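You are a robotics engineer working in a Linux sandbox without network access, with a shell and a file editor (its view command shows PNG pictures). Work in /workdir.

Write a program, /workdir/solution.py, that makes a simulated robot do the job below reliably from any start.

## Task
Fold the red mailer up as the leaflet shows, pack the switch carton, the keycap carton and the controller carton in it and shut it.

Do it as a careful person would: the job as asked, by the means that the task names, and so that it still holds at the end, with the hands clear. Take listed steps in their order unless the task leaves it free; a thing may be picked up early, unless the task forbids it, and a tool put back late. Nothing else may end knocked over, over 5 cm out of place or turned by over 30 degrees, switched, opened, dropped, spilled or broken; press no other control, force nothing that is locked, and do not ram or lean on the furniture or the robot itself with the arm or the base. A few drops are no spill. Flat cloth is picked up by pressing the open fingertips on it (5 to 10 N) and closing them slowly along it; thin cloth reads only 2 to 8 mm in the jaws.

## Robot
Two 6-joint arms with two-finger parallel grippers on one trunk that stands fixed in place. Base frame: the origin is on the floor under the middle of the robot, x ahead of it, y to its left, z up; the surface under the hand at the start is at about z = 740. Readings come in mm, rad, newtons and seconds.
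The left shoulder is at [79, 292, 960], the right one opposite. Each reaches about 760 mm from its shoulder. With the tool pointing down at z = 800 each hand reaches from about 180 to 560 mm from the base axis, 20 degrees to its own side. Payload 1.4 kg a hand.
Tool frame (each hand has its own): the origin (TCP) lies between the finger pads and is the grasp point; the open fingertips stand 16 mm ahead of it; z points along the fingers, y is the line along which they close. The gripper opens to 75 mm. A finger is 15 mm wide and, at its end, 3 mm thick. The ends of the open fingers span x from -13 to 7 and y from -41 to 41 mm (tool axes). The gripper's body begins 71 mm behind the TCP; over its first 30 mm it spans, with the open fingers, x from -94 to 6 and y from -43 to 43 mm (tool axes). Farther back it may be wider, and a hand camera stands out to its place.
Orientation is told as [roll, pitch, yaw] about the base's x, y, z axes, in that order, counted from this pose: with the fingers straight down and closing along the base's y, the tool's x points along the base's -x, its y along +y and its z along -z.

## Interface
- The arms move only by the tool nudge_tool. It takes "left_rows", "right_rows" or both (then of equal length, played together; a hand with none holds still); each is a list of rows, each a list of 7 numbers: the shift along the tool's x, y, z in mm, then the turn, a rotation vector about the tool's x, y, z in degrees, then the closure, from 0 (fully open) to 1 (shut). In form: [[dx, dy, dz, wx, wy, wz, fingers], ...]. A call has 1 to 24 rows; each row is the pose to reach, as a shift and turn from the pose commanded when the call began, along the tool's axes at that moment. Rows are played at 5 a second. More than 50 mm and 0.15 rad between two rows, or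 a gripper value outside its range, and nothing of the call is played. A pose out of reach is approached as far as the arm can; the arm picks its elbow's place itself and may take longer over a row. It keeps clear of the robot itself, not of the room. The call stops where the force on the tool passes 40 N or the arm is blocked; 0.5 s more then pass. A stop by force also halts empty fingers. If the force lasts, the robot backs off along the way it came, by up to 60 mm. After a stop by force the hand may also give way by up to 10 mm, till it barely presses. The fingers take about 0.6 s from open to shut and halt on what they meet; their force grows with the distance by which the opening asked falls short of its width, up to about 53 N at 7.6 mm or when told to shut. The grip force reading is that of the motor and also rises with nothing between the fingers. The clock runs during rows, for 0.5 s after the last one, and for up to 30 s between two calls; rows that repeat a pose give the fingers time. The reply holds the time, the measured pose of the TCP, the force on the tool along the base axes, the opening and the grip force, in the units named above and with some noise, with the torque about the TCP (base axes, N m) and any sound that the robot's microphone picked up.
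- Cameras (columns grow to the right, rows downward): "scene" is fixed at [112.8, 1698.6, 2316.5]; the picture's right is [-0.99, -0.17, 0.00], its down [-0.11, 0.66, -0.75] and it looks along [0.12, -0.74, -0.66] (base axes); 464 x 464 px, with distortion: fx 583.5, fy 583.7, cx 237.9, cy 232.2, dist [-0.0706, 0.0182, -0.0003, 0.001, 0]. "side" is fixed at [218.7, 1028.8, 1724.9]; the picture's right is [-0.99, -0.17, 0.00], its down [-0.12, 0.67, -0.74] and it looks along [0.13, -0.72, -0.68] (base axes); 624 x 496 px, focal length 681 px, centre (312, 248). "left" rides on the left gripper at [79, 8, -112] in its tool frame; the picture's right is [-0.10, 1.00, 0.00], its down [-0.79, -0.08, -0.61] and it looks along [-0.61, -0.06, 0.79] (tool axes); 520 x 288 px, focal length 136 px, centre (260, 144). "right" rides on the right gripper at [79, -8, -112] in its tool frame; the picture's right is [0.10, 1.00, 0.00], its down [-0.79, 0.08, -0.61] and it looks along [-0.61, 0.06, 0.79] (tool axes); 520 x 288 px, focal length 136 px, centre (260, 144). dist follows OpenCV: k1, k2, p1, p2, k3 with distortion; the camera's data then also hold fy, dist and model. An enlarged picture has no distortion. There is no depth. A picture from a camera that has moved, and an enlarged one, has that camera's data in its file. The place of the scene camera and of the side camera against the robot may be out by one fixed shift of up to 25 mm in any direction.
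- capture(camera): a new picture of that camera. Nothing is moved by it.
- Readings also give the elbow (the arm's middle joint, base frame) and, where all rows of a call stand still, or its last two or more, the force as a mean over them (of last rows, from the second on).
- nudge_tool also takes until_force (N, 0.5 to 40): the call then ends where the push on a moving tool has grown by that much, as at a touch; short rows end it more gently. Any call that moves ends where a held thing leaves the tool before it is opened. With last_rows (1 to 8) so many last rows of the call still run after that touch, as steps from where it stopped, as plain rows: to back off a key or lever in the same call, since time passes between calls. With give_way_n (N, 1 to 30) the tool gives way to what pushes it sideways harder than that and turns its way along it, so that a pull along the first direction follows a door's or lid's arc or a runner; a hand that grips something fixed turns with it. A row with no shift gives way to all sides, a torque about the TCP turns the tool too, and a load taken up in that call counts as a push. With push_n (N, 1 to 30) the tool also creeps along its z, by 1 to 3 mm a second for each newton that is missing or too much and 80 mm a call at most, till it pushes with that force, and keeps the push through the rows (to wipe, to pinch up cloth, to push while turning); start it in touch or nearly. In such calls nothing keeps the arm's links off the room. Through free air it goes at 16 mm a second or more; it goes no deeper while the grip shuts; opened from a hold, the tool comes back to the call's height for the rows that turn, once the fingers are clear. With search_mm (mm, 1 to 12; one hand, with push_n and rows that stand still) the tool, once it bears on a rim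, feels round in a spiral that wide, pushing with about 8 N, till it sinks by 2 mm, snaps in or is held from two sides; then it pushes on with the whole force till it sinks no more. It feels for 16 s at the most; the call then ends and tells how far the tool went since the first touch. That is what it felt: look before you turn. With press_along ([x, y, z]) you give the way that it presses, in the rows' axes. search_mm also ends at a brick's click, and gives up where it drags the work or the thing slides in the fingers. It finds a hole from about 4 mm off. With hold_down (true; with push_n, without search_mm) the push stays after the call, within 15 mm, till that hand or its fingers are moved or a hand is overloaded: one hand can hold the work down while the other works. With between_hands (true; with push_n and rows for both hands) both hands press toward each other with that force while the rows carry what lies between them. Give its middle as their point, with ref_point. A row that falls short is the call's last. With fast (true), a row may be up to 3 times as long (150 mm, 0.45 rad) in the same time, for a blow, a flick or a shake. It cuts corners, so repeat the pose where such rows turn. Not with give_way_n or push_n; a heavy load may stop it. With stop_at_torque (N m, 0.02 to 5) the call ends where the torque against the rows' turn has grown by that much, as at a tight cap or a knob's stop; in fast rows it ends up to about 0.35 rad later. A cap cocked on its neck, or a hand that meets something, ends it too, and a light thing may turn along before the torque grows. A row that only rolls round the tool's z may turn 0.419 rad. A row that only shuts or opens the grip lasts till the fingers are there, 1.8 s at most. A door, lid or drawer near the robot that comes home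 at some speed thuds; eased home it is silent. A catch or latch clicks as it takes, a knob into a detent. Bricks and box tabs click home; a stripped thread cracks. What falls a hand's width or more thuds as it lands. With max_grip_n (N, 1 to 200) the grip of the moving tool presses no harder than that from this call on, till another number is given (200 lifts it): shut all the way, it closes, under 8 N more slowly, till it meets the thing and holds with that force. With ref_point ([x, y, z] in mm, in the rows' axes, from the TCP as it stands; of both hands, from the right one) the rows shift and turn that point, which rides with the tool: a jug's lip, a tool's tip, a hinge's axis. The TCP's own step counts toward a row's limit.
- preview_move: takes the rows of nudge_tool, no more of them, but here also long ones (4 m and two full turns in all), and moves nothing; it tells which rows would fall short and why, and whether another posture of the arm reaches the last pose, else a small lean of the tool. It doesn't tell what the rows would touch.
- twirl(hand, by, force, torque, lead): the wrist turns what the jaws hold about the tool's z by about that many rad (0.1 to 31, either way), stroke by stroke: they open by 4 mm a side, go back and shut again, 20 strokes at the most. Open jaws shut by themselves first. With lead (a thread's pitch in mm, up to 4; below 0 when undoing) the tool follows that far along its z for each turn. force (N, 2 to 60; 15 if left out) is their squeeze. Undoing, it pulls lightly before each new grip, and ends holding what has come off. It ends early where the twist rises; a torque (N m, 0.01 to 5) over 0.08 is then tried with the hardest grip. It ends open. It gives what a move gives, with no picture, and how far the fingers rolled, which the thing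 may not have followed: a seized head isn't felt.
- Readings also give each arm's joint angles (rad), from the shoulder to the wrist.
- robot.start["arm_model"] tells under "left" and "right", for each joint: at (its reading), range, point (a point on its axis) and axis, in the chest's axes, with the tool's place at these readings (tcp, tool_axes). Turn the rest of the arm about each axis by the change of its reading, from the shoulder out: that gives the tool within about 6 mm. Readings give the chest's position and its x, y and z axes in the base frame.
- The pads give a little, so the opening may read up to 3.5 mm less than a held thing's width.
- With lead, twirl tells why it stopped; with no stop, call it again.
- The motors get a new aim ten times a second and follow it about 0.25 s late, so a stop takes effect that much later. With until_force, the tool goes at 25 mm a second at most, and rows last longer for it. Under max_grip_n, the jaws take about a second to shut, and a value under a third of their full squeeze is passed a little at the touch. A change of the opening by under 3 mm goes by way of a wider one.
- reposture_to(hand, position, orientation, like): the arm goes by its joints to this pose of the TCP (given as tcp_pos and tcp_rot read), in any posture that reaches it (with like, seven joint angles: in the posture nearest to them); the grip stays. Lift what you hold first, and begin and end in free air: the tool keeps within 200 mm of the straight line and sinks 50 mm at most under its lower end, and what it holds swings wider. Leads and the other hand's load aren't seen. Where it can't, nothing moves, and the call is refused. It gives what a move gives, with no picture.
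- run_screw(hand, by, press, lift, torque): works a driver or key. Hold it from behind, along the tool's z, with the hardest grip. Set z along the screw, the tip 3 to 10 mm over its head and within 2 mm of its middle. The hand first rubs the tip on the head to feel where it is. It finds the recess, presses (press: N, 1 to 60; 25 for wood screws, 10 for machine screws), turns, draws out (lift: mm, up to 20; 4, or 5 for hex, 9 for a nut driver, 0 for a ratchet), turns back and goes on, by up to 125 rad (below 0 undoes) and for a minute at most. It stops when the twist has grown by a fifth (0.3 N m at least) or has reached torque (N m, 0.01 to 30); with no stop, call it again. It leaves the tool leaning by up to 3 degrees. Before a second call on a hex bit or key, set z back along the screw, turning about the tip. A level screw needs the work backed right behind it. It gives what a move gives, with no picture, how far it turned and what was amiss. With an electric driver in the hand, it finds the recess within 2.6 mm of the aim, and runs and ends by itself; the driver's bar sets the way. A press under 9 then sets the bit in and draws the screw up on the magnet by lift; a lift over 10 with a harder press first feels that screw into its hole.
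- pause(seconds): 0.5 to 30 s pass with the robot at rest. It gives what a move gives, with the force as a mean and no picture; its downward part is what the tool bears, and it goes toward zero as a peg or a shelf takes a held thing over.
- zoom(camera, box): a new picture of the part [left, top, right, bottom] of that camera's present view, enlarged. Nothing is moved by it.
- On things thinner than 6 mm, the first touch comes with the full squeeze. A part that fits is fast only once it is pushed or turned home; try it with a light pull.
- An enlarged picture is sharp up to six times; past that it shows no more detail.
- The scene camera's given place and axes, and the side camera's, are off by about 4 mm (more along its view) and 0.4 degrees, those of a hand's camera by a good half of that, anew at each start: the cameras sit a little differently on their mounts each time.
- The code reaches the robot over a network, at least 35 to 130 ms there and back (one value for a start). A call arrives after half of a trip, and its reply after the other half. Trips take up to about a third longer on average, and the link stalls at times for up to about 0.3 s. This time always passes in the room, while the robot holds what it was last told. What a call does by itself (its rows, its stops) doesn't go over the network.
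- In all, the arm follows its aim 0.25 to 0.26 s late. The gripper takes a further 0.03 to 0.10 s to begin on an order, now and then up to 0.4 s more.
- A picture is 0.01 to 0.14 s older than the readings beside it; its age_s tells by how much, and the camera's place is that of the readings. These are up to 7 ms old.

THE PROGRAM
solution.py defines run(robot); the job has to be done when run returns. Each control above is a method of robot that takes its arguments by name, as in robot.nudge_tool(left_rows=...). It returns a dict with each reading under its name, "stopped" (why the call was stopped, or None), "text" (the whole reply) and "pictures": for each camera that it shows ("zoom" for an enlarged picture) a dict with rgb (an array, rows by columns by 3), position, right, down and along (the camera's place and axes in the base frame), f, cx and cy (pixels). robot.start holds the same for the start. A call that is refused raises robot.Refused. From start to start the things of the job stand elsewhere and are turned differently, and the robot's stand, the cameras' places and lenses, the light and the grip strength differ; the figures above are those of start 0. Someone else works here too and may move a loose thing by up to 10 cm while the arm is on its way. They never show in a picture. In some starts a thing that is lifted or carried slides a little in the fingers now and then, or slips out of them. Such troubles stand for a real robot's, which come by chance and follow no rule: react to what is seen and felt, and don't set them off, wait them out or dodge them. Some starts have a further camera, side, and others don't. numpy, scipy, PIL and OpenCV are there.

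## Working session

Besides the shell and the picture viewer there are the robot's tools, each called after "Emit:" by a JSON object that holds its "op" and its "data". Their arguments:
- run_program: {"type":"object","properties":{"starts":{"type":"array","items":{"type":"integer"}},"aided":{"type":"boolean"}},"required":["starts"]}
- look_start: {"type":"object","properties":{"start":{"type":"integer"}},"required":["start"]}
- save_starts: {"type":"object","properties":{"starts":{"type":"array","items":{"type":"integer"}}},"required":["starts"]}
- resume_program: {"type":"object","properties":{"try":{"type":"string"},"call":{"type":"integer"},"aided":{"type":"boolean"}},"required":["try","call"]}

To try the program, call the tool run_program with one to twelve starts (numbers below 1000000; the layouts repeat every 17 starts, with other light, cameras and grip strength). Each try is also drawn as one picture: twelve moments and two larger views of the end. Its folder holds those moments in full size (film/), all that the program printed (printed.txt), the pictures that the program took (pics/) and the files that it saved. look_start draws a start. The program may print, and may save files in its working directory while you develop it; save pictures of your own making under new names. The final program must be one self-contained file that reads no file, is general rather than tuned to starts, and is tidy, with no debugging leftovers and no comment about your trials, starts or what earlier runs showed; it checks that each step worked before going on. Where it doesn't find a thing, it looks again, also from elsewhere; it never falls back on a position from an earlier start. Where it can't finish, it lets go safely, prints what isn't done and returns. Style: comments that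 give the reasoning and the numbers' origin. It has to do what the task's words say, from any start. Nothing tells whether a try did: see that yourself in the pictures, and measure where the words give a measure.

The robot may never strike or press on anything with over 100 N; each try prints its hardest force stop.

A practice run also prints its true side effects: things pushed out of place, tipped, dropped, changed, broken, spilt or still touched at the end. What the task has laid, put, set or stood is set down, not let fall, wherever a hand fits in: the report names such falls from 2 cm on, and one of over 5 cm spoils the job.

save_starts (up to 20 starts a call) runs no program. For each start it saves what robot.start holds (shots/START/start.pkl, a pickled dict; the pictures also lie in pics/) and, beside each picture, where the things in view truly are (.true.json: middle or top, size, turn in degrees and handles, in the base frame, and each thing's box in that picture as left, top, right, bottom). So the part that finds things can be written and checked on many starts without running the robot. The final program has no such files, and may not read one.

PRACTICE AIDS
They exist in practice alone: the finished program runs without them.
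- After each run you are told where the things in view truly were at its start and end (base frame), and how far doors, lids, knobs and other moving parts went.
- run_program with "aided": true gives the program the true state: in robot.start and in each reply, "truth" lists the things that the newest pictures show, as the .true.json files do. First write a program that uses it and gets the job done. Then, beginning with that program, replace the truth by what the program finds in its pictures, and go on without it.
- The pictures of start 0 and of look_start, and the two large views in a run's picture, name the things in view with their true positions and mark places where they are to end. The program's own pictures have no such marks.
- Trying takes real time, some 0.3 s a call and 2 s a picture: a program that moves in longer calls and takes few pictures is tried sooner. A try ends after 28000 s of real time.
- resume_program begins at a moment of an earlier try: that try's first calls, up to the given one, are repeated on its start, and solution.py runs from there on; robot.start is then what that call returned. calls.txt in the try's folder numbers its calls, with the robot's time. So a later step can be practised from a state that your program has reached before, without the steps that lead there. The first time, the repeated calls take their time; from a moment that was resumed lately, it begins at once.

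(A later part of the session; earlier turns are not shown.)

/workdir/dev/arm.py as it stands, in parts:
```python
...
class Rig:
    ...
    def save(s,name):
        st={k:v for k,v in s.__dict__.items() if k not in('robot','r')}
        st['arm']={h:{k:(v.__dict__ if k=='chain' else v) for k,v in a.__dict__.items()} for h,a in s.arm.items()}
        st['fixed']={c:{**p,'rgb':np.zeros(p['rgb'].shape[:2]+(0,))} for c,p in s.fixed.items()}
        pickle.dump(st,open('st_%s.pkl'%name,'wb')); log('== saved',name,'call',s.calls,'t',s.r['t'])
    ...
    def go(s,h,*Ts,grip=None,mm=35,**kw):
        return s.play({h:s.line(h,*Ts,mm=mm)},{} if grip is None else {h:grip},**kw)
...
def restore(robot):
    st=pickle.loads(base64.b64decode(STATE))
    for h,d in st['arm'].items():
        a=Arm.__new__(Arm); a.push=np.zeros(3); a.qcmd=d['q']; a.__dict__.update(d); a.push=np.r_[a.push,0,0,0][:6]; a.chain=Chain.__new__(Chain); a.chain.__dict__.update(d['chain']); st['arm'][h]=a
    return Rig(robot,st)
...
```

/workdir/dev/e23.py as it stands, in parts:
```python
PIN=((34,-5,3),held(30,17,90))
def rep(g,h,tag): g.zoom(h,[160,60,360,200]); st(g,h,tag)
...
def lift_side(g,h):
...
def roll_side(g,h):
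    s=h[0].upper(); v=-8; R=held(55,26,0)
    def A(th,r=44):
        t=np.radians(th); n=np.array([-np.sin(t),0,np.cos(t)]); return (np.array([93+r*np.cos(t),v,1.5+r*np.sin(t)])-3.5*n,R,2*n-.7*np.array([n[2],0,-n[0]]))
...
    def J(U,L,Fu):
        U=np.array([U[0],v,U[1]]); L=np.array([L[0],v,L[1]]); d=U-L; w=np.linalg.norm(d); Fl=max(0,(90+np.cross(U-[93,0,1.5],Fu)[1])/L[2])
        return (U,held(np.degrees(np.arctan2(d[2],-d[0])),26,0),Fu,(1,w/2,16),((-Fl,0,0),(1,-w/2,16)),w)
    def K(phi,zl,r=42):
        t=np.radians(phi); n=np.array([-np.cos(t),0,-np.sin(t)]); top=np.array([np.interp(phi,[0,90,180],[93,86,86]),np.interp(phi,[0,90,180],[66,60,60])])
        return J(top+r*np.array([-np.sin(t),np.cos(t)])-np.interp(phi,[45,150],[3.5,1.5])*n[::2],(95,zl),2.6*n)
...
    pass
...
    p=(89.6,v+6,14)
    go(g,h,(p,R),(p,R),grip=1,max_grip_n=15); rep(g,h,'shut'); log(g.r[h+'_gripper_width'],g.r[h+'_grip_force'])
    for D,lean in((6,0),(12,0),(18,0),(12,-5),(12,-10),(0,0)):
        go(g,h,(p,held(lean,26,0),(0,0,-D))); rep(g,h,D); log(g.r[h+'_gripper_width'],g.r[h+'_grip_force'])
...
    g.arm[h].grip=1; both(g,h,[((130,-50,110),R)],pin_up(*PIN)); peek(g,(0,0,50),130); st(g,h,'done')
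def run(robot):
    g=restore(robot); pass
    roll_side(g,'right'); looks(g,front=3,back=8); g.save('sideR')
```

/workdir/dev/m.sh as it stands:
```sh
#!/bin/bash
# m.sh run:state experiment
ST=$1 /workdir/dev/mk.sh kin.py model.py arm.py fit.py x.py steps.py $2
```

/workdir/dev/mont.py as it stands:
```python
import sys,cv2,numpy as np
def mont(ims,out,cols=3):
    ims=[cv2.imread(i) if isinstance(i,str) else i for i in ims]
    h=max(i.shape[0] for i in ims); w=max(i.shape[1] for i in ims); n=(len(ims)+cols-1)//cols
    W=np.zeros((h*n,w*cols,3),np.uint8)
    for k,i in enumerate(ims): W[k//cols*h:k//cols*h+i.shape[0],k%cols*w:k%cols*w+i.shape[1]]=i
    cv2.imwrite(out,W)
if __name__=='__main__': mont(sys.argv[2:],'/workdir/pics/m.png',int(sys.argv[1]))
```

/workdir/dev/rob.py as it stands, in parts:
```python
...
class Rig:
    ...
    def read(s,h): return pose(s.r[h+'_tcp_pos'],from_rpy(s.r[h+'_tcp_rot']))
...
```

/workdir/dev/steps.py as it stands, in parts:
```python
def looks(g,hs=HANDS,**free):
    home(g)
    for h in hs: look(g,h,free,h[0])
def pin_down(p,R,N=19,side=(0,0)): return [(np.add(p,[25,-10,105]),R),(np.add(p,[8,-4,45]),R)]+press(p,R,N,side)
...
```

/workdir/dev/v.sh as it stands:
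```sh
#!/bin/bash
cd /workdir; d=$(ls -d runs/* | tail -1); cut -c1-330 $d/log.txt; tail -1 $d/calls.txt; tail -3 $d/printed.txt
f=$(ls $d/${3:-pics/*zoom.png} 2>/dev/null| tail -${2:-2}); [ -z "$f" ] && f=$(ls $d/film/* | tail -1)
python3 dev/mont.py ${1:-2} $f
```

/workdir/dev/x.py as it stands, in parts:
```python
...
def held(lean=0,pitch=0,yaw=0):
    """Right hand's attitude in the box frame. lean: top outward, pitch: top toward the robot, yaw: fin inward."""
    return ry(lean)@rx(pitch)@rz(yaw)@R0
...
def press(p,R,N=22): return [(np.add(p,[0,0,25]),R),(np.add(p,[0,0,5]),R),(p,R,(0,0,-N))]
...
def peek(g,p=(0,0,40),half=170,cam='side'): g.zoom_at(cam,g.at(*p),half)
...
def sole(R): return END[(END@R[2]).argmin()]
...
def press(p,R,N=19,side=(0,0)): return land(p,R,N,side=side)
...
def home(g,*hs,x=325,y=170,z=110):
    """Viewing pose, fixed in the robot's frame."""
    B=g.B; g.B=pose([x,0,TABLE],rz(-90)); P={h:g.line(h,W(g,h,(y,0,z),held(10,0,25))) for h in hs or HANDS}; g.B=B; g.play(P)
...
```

```bash
cd /workdir/dev; ./v.sh 4 8 | cut -c1-200
```

```text
low [82.7, -6.1, 12.6] F [-1.1, 0.7, -2.3] back=82.7 front=83.1 bearL=84.7 fearL=89.3 bearR=93.0 fearR=92.5 innerR=77.6 wingR=8.4 outerR=90.3 topR=85.3 | 425 1 741 y-91 t0
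shut [88.2, -5.3, 12.9] F [0.7, 0.4, 0.3] back=82.7 front=83.1 bearL=84.7 fearL=89.3 bearR=89.3 fearR=89.3 innerR=100.1 wingR=8.4 outerR=89.3 topR=72.7 | 425 1 741 y-91 t0
17.5 5.2
6 [91.2, -6.3, 12.5] F [0.2, 0.5, -6.1] back=82.7 front=83.1 bearL=84.7 fearL=89.3 bearR=89.5 fearR=89.5 innerR=110.5 wingR=8.4 outerR=89.9 topR=69.5 | 426 1 741 y-91 t0
9.0 16.5
12 [91.0, -7.4, 12.0] F [0.2, 0.5, -12.0] back=82.7 front=83.1 bearL=84.7 fearL=89.3 bearR=89.5 fearR=89.5 innerR=110.4 wingR=8.4 outerR=89.9 topR=69.6 | 426 1 741 y-91 t0
9.0 15.3
18 [90.8, -10.5, 10.4] F [0.3, 0.5, -17.8] back=82.7 front=83.1 bearL=84.7 fearL=89.3 bearR=89.5 fearR=89.5 innerR=108.4 wingR=8.4 outerR=89.9 topR=71.7 | 426 1 741 y-91 t0
9.1 16.3
12 [90.3, -9.0, 10.6] F [0.5, 0.8, -11.5] back=82.7 front=83.1 bearL=84.7 fearL=89.3 bearR=90.0 fearR=90.0 innerR=105.7 wingR=8.4 outerR=90.4 topR=74.5 | 426 1 741 y-91 t0
9.5 20.4
12 [91.2, -8.4, 11.0] F [0.9, 0.9, -11.3] back=82.7 front=83.1 bearL=84.7 fearL=89.3 bearR=90.1 fearR=90.1 innerR=103.9 wingR=8.4 outerR=90.4 topR=76.3 | 426 1 741 y-91 t0
12.7 18.2
0 [91.8, -5.3, 10.8] F [0.0, -0.3, 1.2] back=82.6 front=83.0 bearL=84.7 fearL=89.3 bearR=89.4 fearR=89.4 innerR=104.1 wingR=8.4 outerR=89.7 topR=76.2 | 426 1 741 y-91 t0
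8.9 12.7
open [91.7, -4.7, 12.3] F [0.1, -0.0, 0.5] back=82.6 front=83.0 bearL=84.7 fearL=89.3 bearR=89.4 fearR=89.4 innerR=103.3 wingR=8.4 outerR=89.6 topR=75.8 | 426 1 741 y-91 t0
done [130.5, -49.4, 110.1] F [-0.0, -0.1, 0.1] front=83.0 bearL=84.7 fearL=89.3 lid=1.3 fearR=89.4 innerR=103.3 wingR=8.4 outerR=89.6 topR=75.8 tuck=-0.8 | 426 1 741 y-91 t0
look l [431.4, 1.2] -90.47 {'front': 82, 'back': 83} 282 0.68 0.19 T: fearL=89.3 bearR=89.4 fearR=89.4 innerR=103.3 wingR=8.4 outerR=89.6 topR=75.8 | 426 1 741 y-91 t0
look r [430.8, 2.3] -90.68 {'front': 81, 'back': 82} 181 0.48 0.21 T: fearL=89.3 bearR=89.4 fearR=89.4 innerR=103.3 wingR=8.4 outerR=89.6 topR=75.8 | 426 1 741 y-91 t0
== saved sideR call 198 t 432.5
198 432.9 s capture
```

```bash
cd /workdir/dev; python3 - <<'E'
s=open('e23.py').read()
s=s[:s.index("def run(")]
s=s.replace("for D,lean in((6,0),(12,0),(18,0),(12,-5),(12,-10),(0,0)):","for D,lean in((10,0),(20,-4),(24,-8),(0,0)):").replace("go(g,h,(p,R),(p,R),grip=1,max_grip_n=15)","go(g,h,*[(p,R)]*5,grip=1,max_grip_n=20)")
s+='''def seat(g,h):
    R=held(0,22,0); p=(88,-3,62)
    go(g,h,((100,-30,110),R),*press(p,R,6)); rep(g,h,6)
    for N in(12,18,24,30,0): go(g,h,(p,R,(0,0,-N),sole(R))); rep(g,h,N)
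    go(g,h,((88,-10,80),R),((130,-50,110),R)); rep(g,h,'off')
def run(robot):
    g=restore(robot); g.fold.update(front=83,back=82); seat(g,'right'); home(g); g.save('seatedR')
    h='left'; go(g,'right',*pin_down(*PIN,20)); lift_side(g,h); roll_side(g,h); seat(g,h); looks(g,front=3,back=8); peek(g); g.save('sides')
'''
open('e23.py','w').write(s)
E
python3 dry.py 56:sideR e23.py | grep rows | grep -v ear; ./m.sh 56:sideR e23.py
```

```text
   [22 rows] r.STRAIN -12@21
   [1 rows] r.STRAIN -12@0
```

Emit:
{"op": "resume_program", "data": {"try": "056_start3", "call": 198, "aided": true}}

```text
start 3: the program ran to its end; ended at 517 s after 67 calls; force stops 0; side effects: none; picture: runs/057_start3/film.png
truly, at the start (base frame, mm): red mailer middle [313.0, 25.0, 741.0], turned -89.0 degrees; switch carton middle [493.0, 246.0, 749.0], turned -125.0 degrees; red mailer inside top [317.0, 25.0, 743.0], turned -89.0 degrees; keycap carton middle [352.0, -318.0, 748.0], turned -103.0 degrees; controller carton middle [471.0, -212.0, 748.0], turned -173.0 degrees; red mailer right inner wall middle [317.0, -161.0, 741.0], turned to -0.0 degrees (shut 90.0, open 0.0); red mailer right wall top middle [316.0, -130.0, 741.0], turned to -0.0 degrees (shut 90.0, open 0.0); red mailer right outer wall middle [316.0, -97.0, 741.0], turned to -0.0 degrees (shut 90.0, open 0.0); red mailer right back ear middle [394.0, -85.0, 741.0], turned to 0.0 degrees (shut 90.0, open 0.0); red mailer right front ear middle [236.0, -89.0, 741.0], turned to -0.0 degrees (shut 90.0, open 0.0); red mailer left front ear middle [231.0, 135.0, 741.0], turned to -0.0 degrees (shut 90.0, open 0.0); red mailer front wall middle [232.0, 23.0, 741.0], turned to 0.0 degrees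 (shut 90.0, open 0.0); red mailer right lid wing middle [475.0, -74.0, 741.0], turned to 0.0 degrees (shut 90.0, open 0.0); red mailer left outer wall middle [309.0, 147.0, 741.0], turned to -0.0 degrees (shut 90.0, open 0.0); red mailer left wall top middle [309.0, 180.0, 741.0], turned to -0.0 degrees (shut 90.0, open 0.0); red mailer left inner wall middle [308.0, 211.0, 741.0], turned to -0.0 degrees (shut 90.0, open 0.0)
truly, at the end (base frame, mm): red mailer middle [417.0, -38.0, 742.0], turned -88.0 degrees; switch carton middle [425.0, 371.0, 749.0], turned 180.0 degrees; red mailer inside top [421.0, -38.0, 743.0], turned -88.0 degrees; keycap carton middle [367.0, -370.0, 748.0], turned -180.0 degrees; controller carton middle [479.0, -371.0, 748.0], turned -180.0 degrees; red mailer right front ear middle [388.0, -129.0, 772.0], turned to 89.4 degrees (shut 90.0, open 0.0); red mailer right wall top middle [421.0, -128.0, 800.0], turned to 80.6 degrees (shut 90.0, open 0.0); red mailer right outer wall middle [421.0, -131.0, 771.0], turned to 89.5 degrees (shut 90.0, open 0.0); red mailer right inner wall middle [421.0, -124.0, 772.0], turned to 98.6 degrees (shut 90.0, open 0.0); red mailer left inner wall middle [410.0, 148.0, 742.0], turned to 0.3 degrees (shut 90.0, open 0.0); red mailer left wall top middle [411.0, 117.0, 742.0], turned to -0.2 degrees (shut 90.0, open 0.0); red mailer left front ear middle [381.0, 51.0, 772.0], turned to 89.2 degrees (shut 90.0, open 0.0); red mailer right lid wing middle [486.0, -138.0, 849.0], turned to 8.3 degrees (shut 90.0, open 0.0); red mailer right back ear middle [454.0, -127.0, 772.0], turned to 89.5 degrees (shut 90.0, open 0.0); red mailer front wall middle [362.0, -40.0, 770.0], turned to 82.8 degrees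 (shut 90.0, open 0.0); red mailer left outer wall middle [412.0, 85.0, 742.0], turned to 0.0 degrees (shut 90.0, open 0.0)
truly, parts that move: red mailer right inner wall turns from 90 (shut) to 0 (open) degrees: -0 at the start, -0.6 to 110.5 on the way, 98.6 at the end; red mailer right wall top turns from 90 (shut) to 0 (open) degrees: -0 at the start, -1 to 85.7 on the way, 80.6 at the end; red mailer right outer wall turns from 90 (shut) to 0 (open) degrees: -0 at the start, -0 to 91.4 on the way, 89.5 at the end; red mailer right back ear turns from 90 (shut) to 0 (open) degrees: 0 at the start, 0 to 98.2 on the way, 89.5 at the end; red mailer right front ear turns from 90 (shut) to 0 (open) degrees: -0 at the start, -0 to 100.5 on the way, 89.4 at the end; red mailer left front ear turns from 90 (shut) to 0 (open) degrees: -0 at the start, -0 to 89.3 on the way, 89.2 at the end; red mailer front wall turns from 90 (shut) to 0 (open) degrees: 0 at the start, 0 to 83.6 on the way, 82.8 at the end; red mailer right lid wing turns from 90 (shut) to 0 (open) degrees: 0 at the start, 0 to 8.5 on the way, 8.3 at the end
```

```bash
cd /workdir/dev; ./v.sh 2 2 | sed -E 's/(bear|fear|wing|tuck|lid)[LR]?=[-0-9.]+ //g' | cut -c1-200
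```

```text
  !! None ['heard: click']
6 [92.1, -9.8, 51.6] F [0.1, -0.3, -1.8] back=82.6 front=83.0 innerR=98.0 outerR=89.5 topR=81.2 | 423 -9 741 y-90 t0
12 [103.4, -30.6, 28.2] F [-0.0, -0.3, 0.7] back=82.6 front=83.0 innerR=98.0 outerR=89.5 topR=81.2 | 419 -20 741 y-88 t0
18 [112.2, -47.0, 14.2] F [0.2, -0.3, 0.4] back=82.6 front=83.0 innerR=98.0 outerR=89.5 topR=81.2 | 416 -29 741 y-86 t0
24 [118.2, -58.1, 4.4] F [0.3, -0.8, -1.5] back=82.6 front=82.9 innerR=98.0 outerR=89.5 topR=81.2 | 408 -38 742 y-88 t0
30 [119.6, -60.2, 3.5] F [0.8, -1.9, -7.2] back=82.6 front=82.9 innerR=98.0 outerR=89.5 topR=81.2 | 407 -37 742 y-88 t0
0 [89.2, -4.3, 55.2] F [0.1, -0.5, 3.3] back=82.6 front=82.9 innerR=98.0 outerR=89.5 topR=81.2 | 414 -40 742 y-84 t0
off [129.0, -50.1, 110.4] F [0.0, -0.1, -0.1] front=82.9 innerR=98.0 outerR=89.5 topR=81.2 | 414 -40 741 y-84 t0
== saved seatedR call 213 t 446.8
caught [188.4, -14.2, 23.0] F [-0.5, -0.2, 0.2] back=82.6 front=82.9 innerR=98.1 outerR=89.5 topR=81.2 | 414 -40 741 y-84 t0
caught [188.1, -13.7, 23.3] F [-0.5, -0.1, -0.1] back=82.6 front=82.9 innerR=98.1 outerR=89.5 topR=81.2 | 414 -40 741 y-84 t0
caught [188.9, -14.2, 23.8] F [-0.6, -0.2, -0.1] back=82.6 front=82.9 innerR=98.1 outerR=89.5 topR=81.1 | 414 -40 741 y-84 t0
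caught [189.1, -14.8, 22.7] F [-0.6, -0.3, 0.5] back=82.6 front=82.9 innerR=98.1 outerR=89.5 topR=81.1 | 414 -40 741 y-84 t0
50 [153.9, -18.7, 98.9] F [0.3, 0.1, 0.3] back=82.6 front=82.9 innerR=98.1 outerR=89.5 topR=81.1 | 414 -40 741 y-84 t0
off [225.7, -8.3, 10.7] F [-0.2, 0.4, 0.1] back=82.6 front=82.9 innerR=98.1 outerR=89.5 topR=81.1 | 414 -40 741 y-84 t0
low [77.9, -13.9, 6.5] F [0.0, 1.1, -0.0] back=82.4 front=82.9 topL=0.6 innerR=98.6 outerR=89.5 | 414 -40 741 y-84 t0
shut [93.4, -7.8, 10.2] F [-0.1, 0.4, 0.8] back=82.1 front=82.9 topL=0.6 innerR=98.6 outerR=89.5 | 414 -41 741 y-85 t0
0.0 0.1
10 [93.6, -16.0, 5.0] F [0.3, 0.5, -8.0] back=82.1 front=82.9 topL=0.8 innerR=98.6 outerR=89.5 | 414 -41 741 y-85 t0
0.0 0.6
20 [94.6, -17.3, 3.7] F [0.5, 0.3, -17.7] back=82.0 front=82.9 topL=0.8 innerR=98.6 outerR=89.5 | 414 -41 741 y-85 t0
0.0 0.3
24 [92.7, -17.6, 3.7] F [0.6, 0.2, -21.8] back=82.0 front=82.9 topL=0.8 innerR=98.6 outerR=89.5 | 414 -41 741 y-85 t0
0.0 0.0
0 [93.5, -10.2, 8.6] F [-0.5, 0.6, 0.8] back=82.0 front=82.8 topL=0.8 innerR=98.6 outerR=89.5 | 414 -41 741 y-85 t0
0.0 0.0
open [93.7, -8.7, 9.8] F [-0.2, 0.4, 0.8] back=82.0 front=82.8 topL=0.8 innerR=98.6 outerR=89.5 | 414 -41 741 y-85 t0
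done [129.9, -49.2, 111.5] F [0.0, 0.2, -0.7] back=82.1 front=82.8 innerR=98.6 outerR=89.5 topR=80.6 | 414 -40 741 y-85 t0
6 [92.7, -13.1, 45.7] F [0.1, -0.2, 0.3] front=82.8 topL=0.8 innerR=98.6 topR=80.6 | 415 -40 744 y-85 t2
12 [100.6, -30.5, 28.0] F [0.0, -0.2, 0.8] front=82.8 topL=0.8 topR=80.6 | 414 -40 741 y-86 t0
18 [109.0, -47.1, 13.4] F [0.1, -0.3, 0.8] front=82.8 topL=0.8 innerR=98.6 topR=80.6 | 414 -40 741 y-86 t0
24 [114.1, -57.9, 4.5] F [0.2, -0.7, -1.5] front=82.8 innerR=98.6 topR=80.6 | 414 -40 742 y-86 t0
30 [114.2, -60.5, 3.2] F [0.8, -1.7, -7.1] front=82.8 innerR=98.6 topR=80.6 | 414 -40 742 y-86 t0
0 [87.1, 0.2, 57.9] F [0.2, -0.5, 2.6] front=82.8 innerR=98.6 topR=80.6 | 417 -38 742 y-88 t0
off [128.6, -49.4, 110.1] F [0.1, -0.1, 0.1] back=82.1 front=82.8 innerR=98.6 outerR=89.5 topR=80.6 | 417 -38 742 y-88 t0
look l [422.3, -42.6] -87.68 {'front': 83, 'back': 80} 249 0.6 0.26 T: front=82.8 innerR=98.6 outerR=89.5 topR=80.6 | 417 -38 742 y-88 t0
look r [421.8, -37.6] -87.26 {'front': 69, 'back': 80} 179 0.45 0.45 T: front=82.8 innerR=98.6 outerR=89.5 topR=80.6 | 417 -38 742 y-88 t0
== saved sides call 265 t 516.5
265 517.2 s zoom
```

View /workdir/pics/m.png

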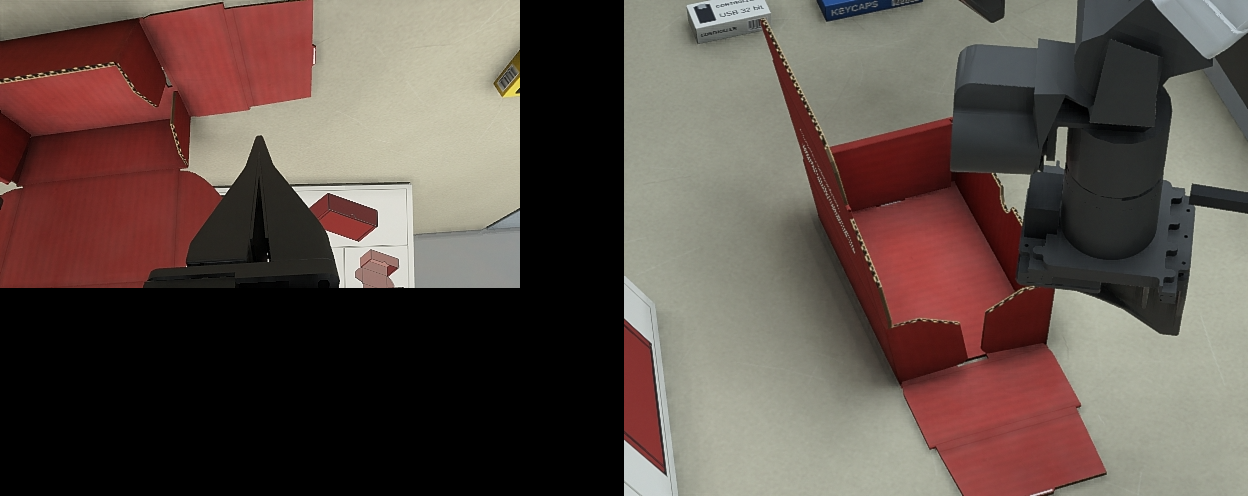

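```bash
cd /workdir/dev; ls; cat e23.py; cat m.sh; cat v.sh
```

```text
a10.py
a11.py
a12.py
a2.py
a3.py
a4.py
a5.py
a6.py
a7.py
a8.py
a9.py
arm.py
b1.py
b2.py
b3.py
b4.py
b5.py
c1.py
c2.py
clr.py
dry.py
e1.py
e10.py
e11.py
e12.py
e13.py
e14.py
e15.py
e16.py
e17.py
e18.py
e19.py
e2.py
e20.py
e21.py
e22.py
e23.py
e24.py
e25.py
e3.py
e4.py
e5.py
e6.py
e7.py
e8.py
e9.py
fit.py
kin.py
m.sh
mk.sh
model.py
mont.py
off.py
rob.py
steps.py
t.py
tail.py
truth.pkl
v.sh
x.py
PIN=((34,-5,3),held(30,17,90))
def rep(g,h,tag): g.zoom(h,[160,60,360,200]); st(g,h,tag)
def square(g,h):
    R=held(35,20,90)
    def F(th,M):
        t=np.radians(th); er=np.array([0,-np.cos(t),np.sin(t)]); et=np.array([0,np.sin(t),np.cos(t)])
        return (HINGE+[50,0,0]+44*er-1.5*et,R,M/44*et,(1,-2.2,16))
    both(g,h,[((100,-100,90),R),F(58,0)],pin_down(*PIN,20))
    go(g,h,F(75,40),F(85,110),F(92,130)); peek(g); st(g,h,'front')
    def P(b,T,out=0):
        t=np.radians(b); R=rx(np.interp(b,[75,110,140],[-5,12,22]))@held(62,0,90)
        return (on_panel(g,'lid',(92,172,-2.5),back=b,lid=g.fold['lid']+T*2.5)+[out,0,0],R,T*np.array([0,-np.sin(t),np.cos(t)]),(1,0,16))
    go(g,h,F(70,0),((120,-100,80),R),((230,20,110),held(50,5,80)),P(62,0,65),P(62,0),P(75,.4),P(85,.9),P(93,1)); show(g,0,back=90); peek(g); st(g,h,'back')
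    go(g,h,P(72,0),P(72,0,65),((230,0,110),held(25,5,50))); g.fold.update(front=82,back=82); peek(g); st(g,h,'squared')
def lift_side(g,h):
    R=held(-8,0,0); c=(1,2.4,14); v=-20
    def E(z,N,D=0):
        p=np.array([93+np.sqrt(121**2-z*z),v,2+z]); d=unit((p-[93,0,1.5])*[1,0,1])
        return (p,R,-N*d+min(1.1,z/35)*np.array([-d[2],0,d[0]])-[0,0,D],c)
    for k in range(4):
        go(g,h,((228,v,50),R),*land((220,v,0),R,1,pt=c,top=20),E(0,2,2),E(0,5,2))
        go(g,h,E(0,5,1),*[E(z,5) for z in(0,1.5,4,8,16,24)]); st(g,h,'caught')
        if np.linalg.norm(g.err(h))<14: break
    go(g,h,*[E(z,N) for z,N in((34,4.5),(45,4.5),(58,4),(70,3.3),(82,2.5),(92,1.5),(100,1))]); rep(g,h,'50')
    go(g,h,((225,-22,85),held(20,8,0)),((240,-8,25),held(55,26,0)),((225,-8,12),held(55,26,0))); rep(g,h,'off')
def roll_side(g,h):
    s=h[0].upper(); v=-8; R=held(55,26,0)
    def A(th,r=44):
        t=np.radians(th); n=np.array([-np.sin(t),0,np.cos(t)]); return (np.array([93+r*np.cos(t),v,1.5+r*np.sin(t)])-3.5*n,R,2*n-.7*np.array([n[2],0,-n[0]]))
    go(g,h,((200,v,14),R),((180,v,30),R,(-.7,0,.5)),((155,v,36),R,(-1,0,.3)),A(50),A(65),A(80),A(88)); show(g,0,**{'outer'+s:90}); pass
    def J(U,L,Fu):
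        U=np.array([U[0],v,U[1]]); L=np.array([L[0],v,L[1]]); d=U-L; w=np.linalg.norm(d); Fl=max(0,(90+np.cross(U-[93,0,1.5],Fu)[1])/L[2])
        return (U,held(np.degrees(np.arctan2(d[2],-d[0])),26,0),Fu,(1,w/2,16),((-Fl,0,0),(1,-w/2,16)),w)
    def K(phi,zl,r=42):
        t=np.radians(phi); n=np.array([-np.cos(t),0,-np.sin(t)]); top=np.array([np.interp(phi,[0,90,180],[93,86,86]),np.interp(phi,[0,90,180],[66,60,60])])
        return J(top+r*np.array([-np.sin(t),np.cos(t)])-np.interp(phi,[45,150],[3.5,1.5])*n[::2],(95,zl),2.6*n)
    go(g,h,J((96,102),(130,50),(-1,0,0)),J((80,101),(113,48),(-1.5,0,-.5)),K(45,42)); pass
    go(g,h,K(70,42),K(90,42)); pass
    go(g,h,K(110,40),K(130,32)); pass
    pass
    R=held(0,26,0); p=(82,v+6,13)
    go(g,h,K(150,25),(p,R,(-1,0,-4),TIP,25),(p,R,(-1,0,-1.5),TIP,25)); rep(g,h,'low')
    p=(89.6,v+6,14)
    go(g,h,*[(p,R)]*5,grip=1,max_grip_n=20); rep(g,h,'shut'); log(g.r[h+'_gripper_width'],g.r[h+'_grip_force'])
    for D,lean in((10,0),(20,-4),(24,-8),(0,0)):
        go(g,h,(p,held(lean,26,0),(0,0,-D))); rep(g,h,D); log(g.r[h+'_gripper_width'],g.r[h+'_grip_force'])
    go(g,h,(p,R),grip=.65,max_grip_n=200); rep(g,h,'open'); go(g,h,((89.6,v-22,80),R)); g.fold.update({k+s:90 for k in('outer','top','inner')})
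    g.arm[h].grip=1; both(g,h,[((130,-50,110),R)],pin_up(*PIN)); peek(g,(0,0,50),130); st(g,h,'done')
def seat(g,h):
    R=held(0,22,0); p=(88,-3,62)
    go(g,h,((100,-30,110),R),*press(p,R,6)); rep(g,h,6)
    for N in(12,18,24,30,0): go(g,h,(p,R,(0,0,-N),sole(R))); rep(g,h,N)
    go(g,h,((88,-10,80),R),((130,-50,110),R)); rep(g,h,'off')
def run(robot):
    g=restore(robot); g.fold.update(front=83,back=82); seat(g,'right'); home(g); g.save('seatedR')
    h='left'; go(g,'right',*pin_down(*PIN,20)); lift_side(g,h); roll_side(g,h); seat(g,h); looks(g,front=3,back=8); peek(g); g.save('sides')
#!/bin/bash
# m.sh run:state experiment
ST=$1 /workdir/dev/mk.sh kin.py model.py arm.py fit.py x.py steps.py $2
#!/bin/bash
cd /workdir; d=$(ls -d runs/* | tail -1); cut -c1-330 $d/log.txt; tail -1 $d/calls.txt; tail -3 $d/printed.txt
f=$(ls $d/${3:-pics/*zoom.png} 2>/dev/null| tail -${2:-2}); [ -z "$f" ] && f=$(ls $d/film/* | tail -1)
python3 dev/mont.py ${1:-2} $f
```

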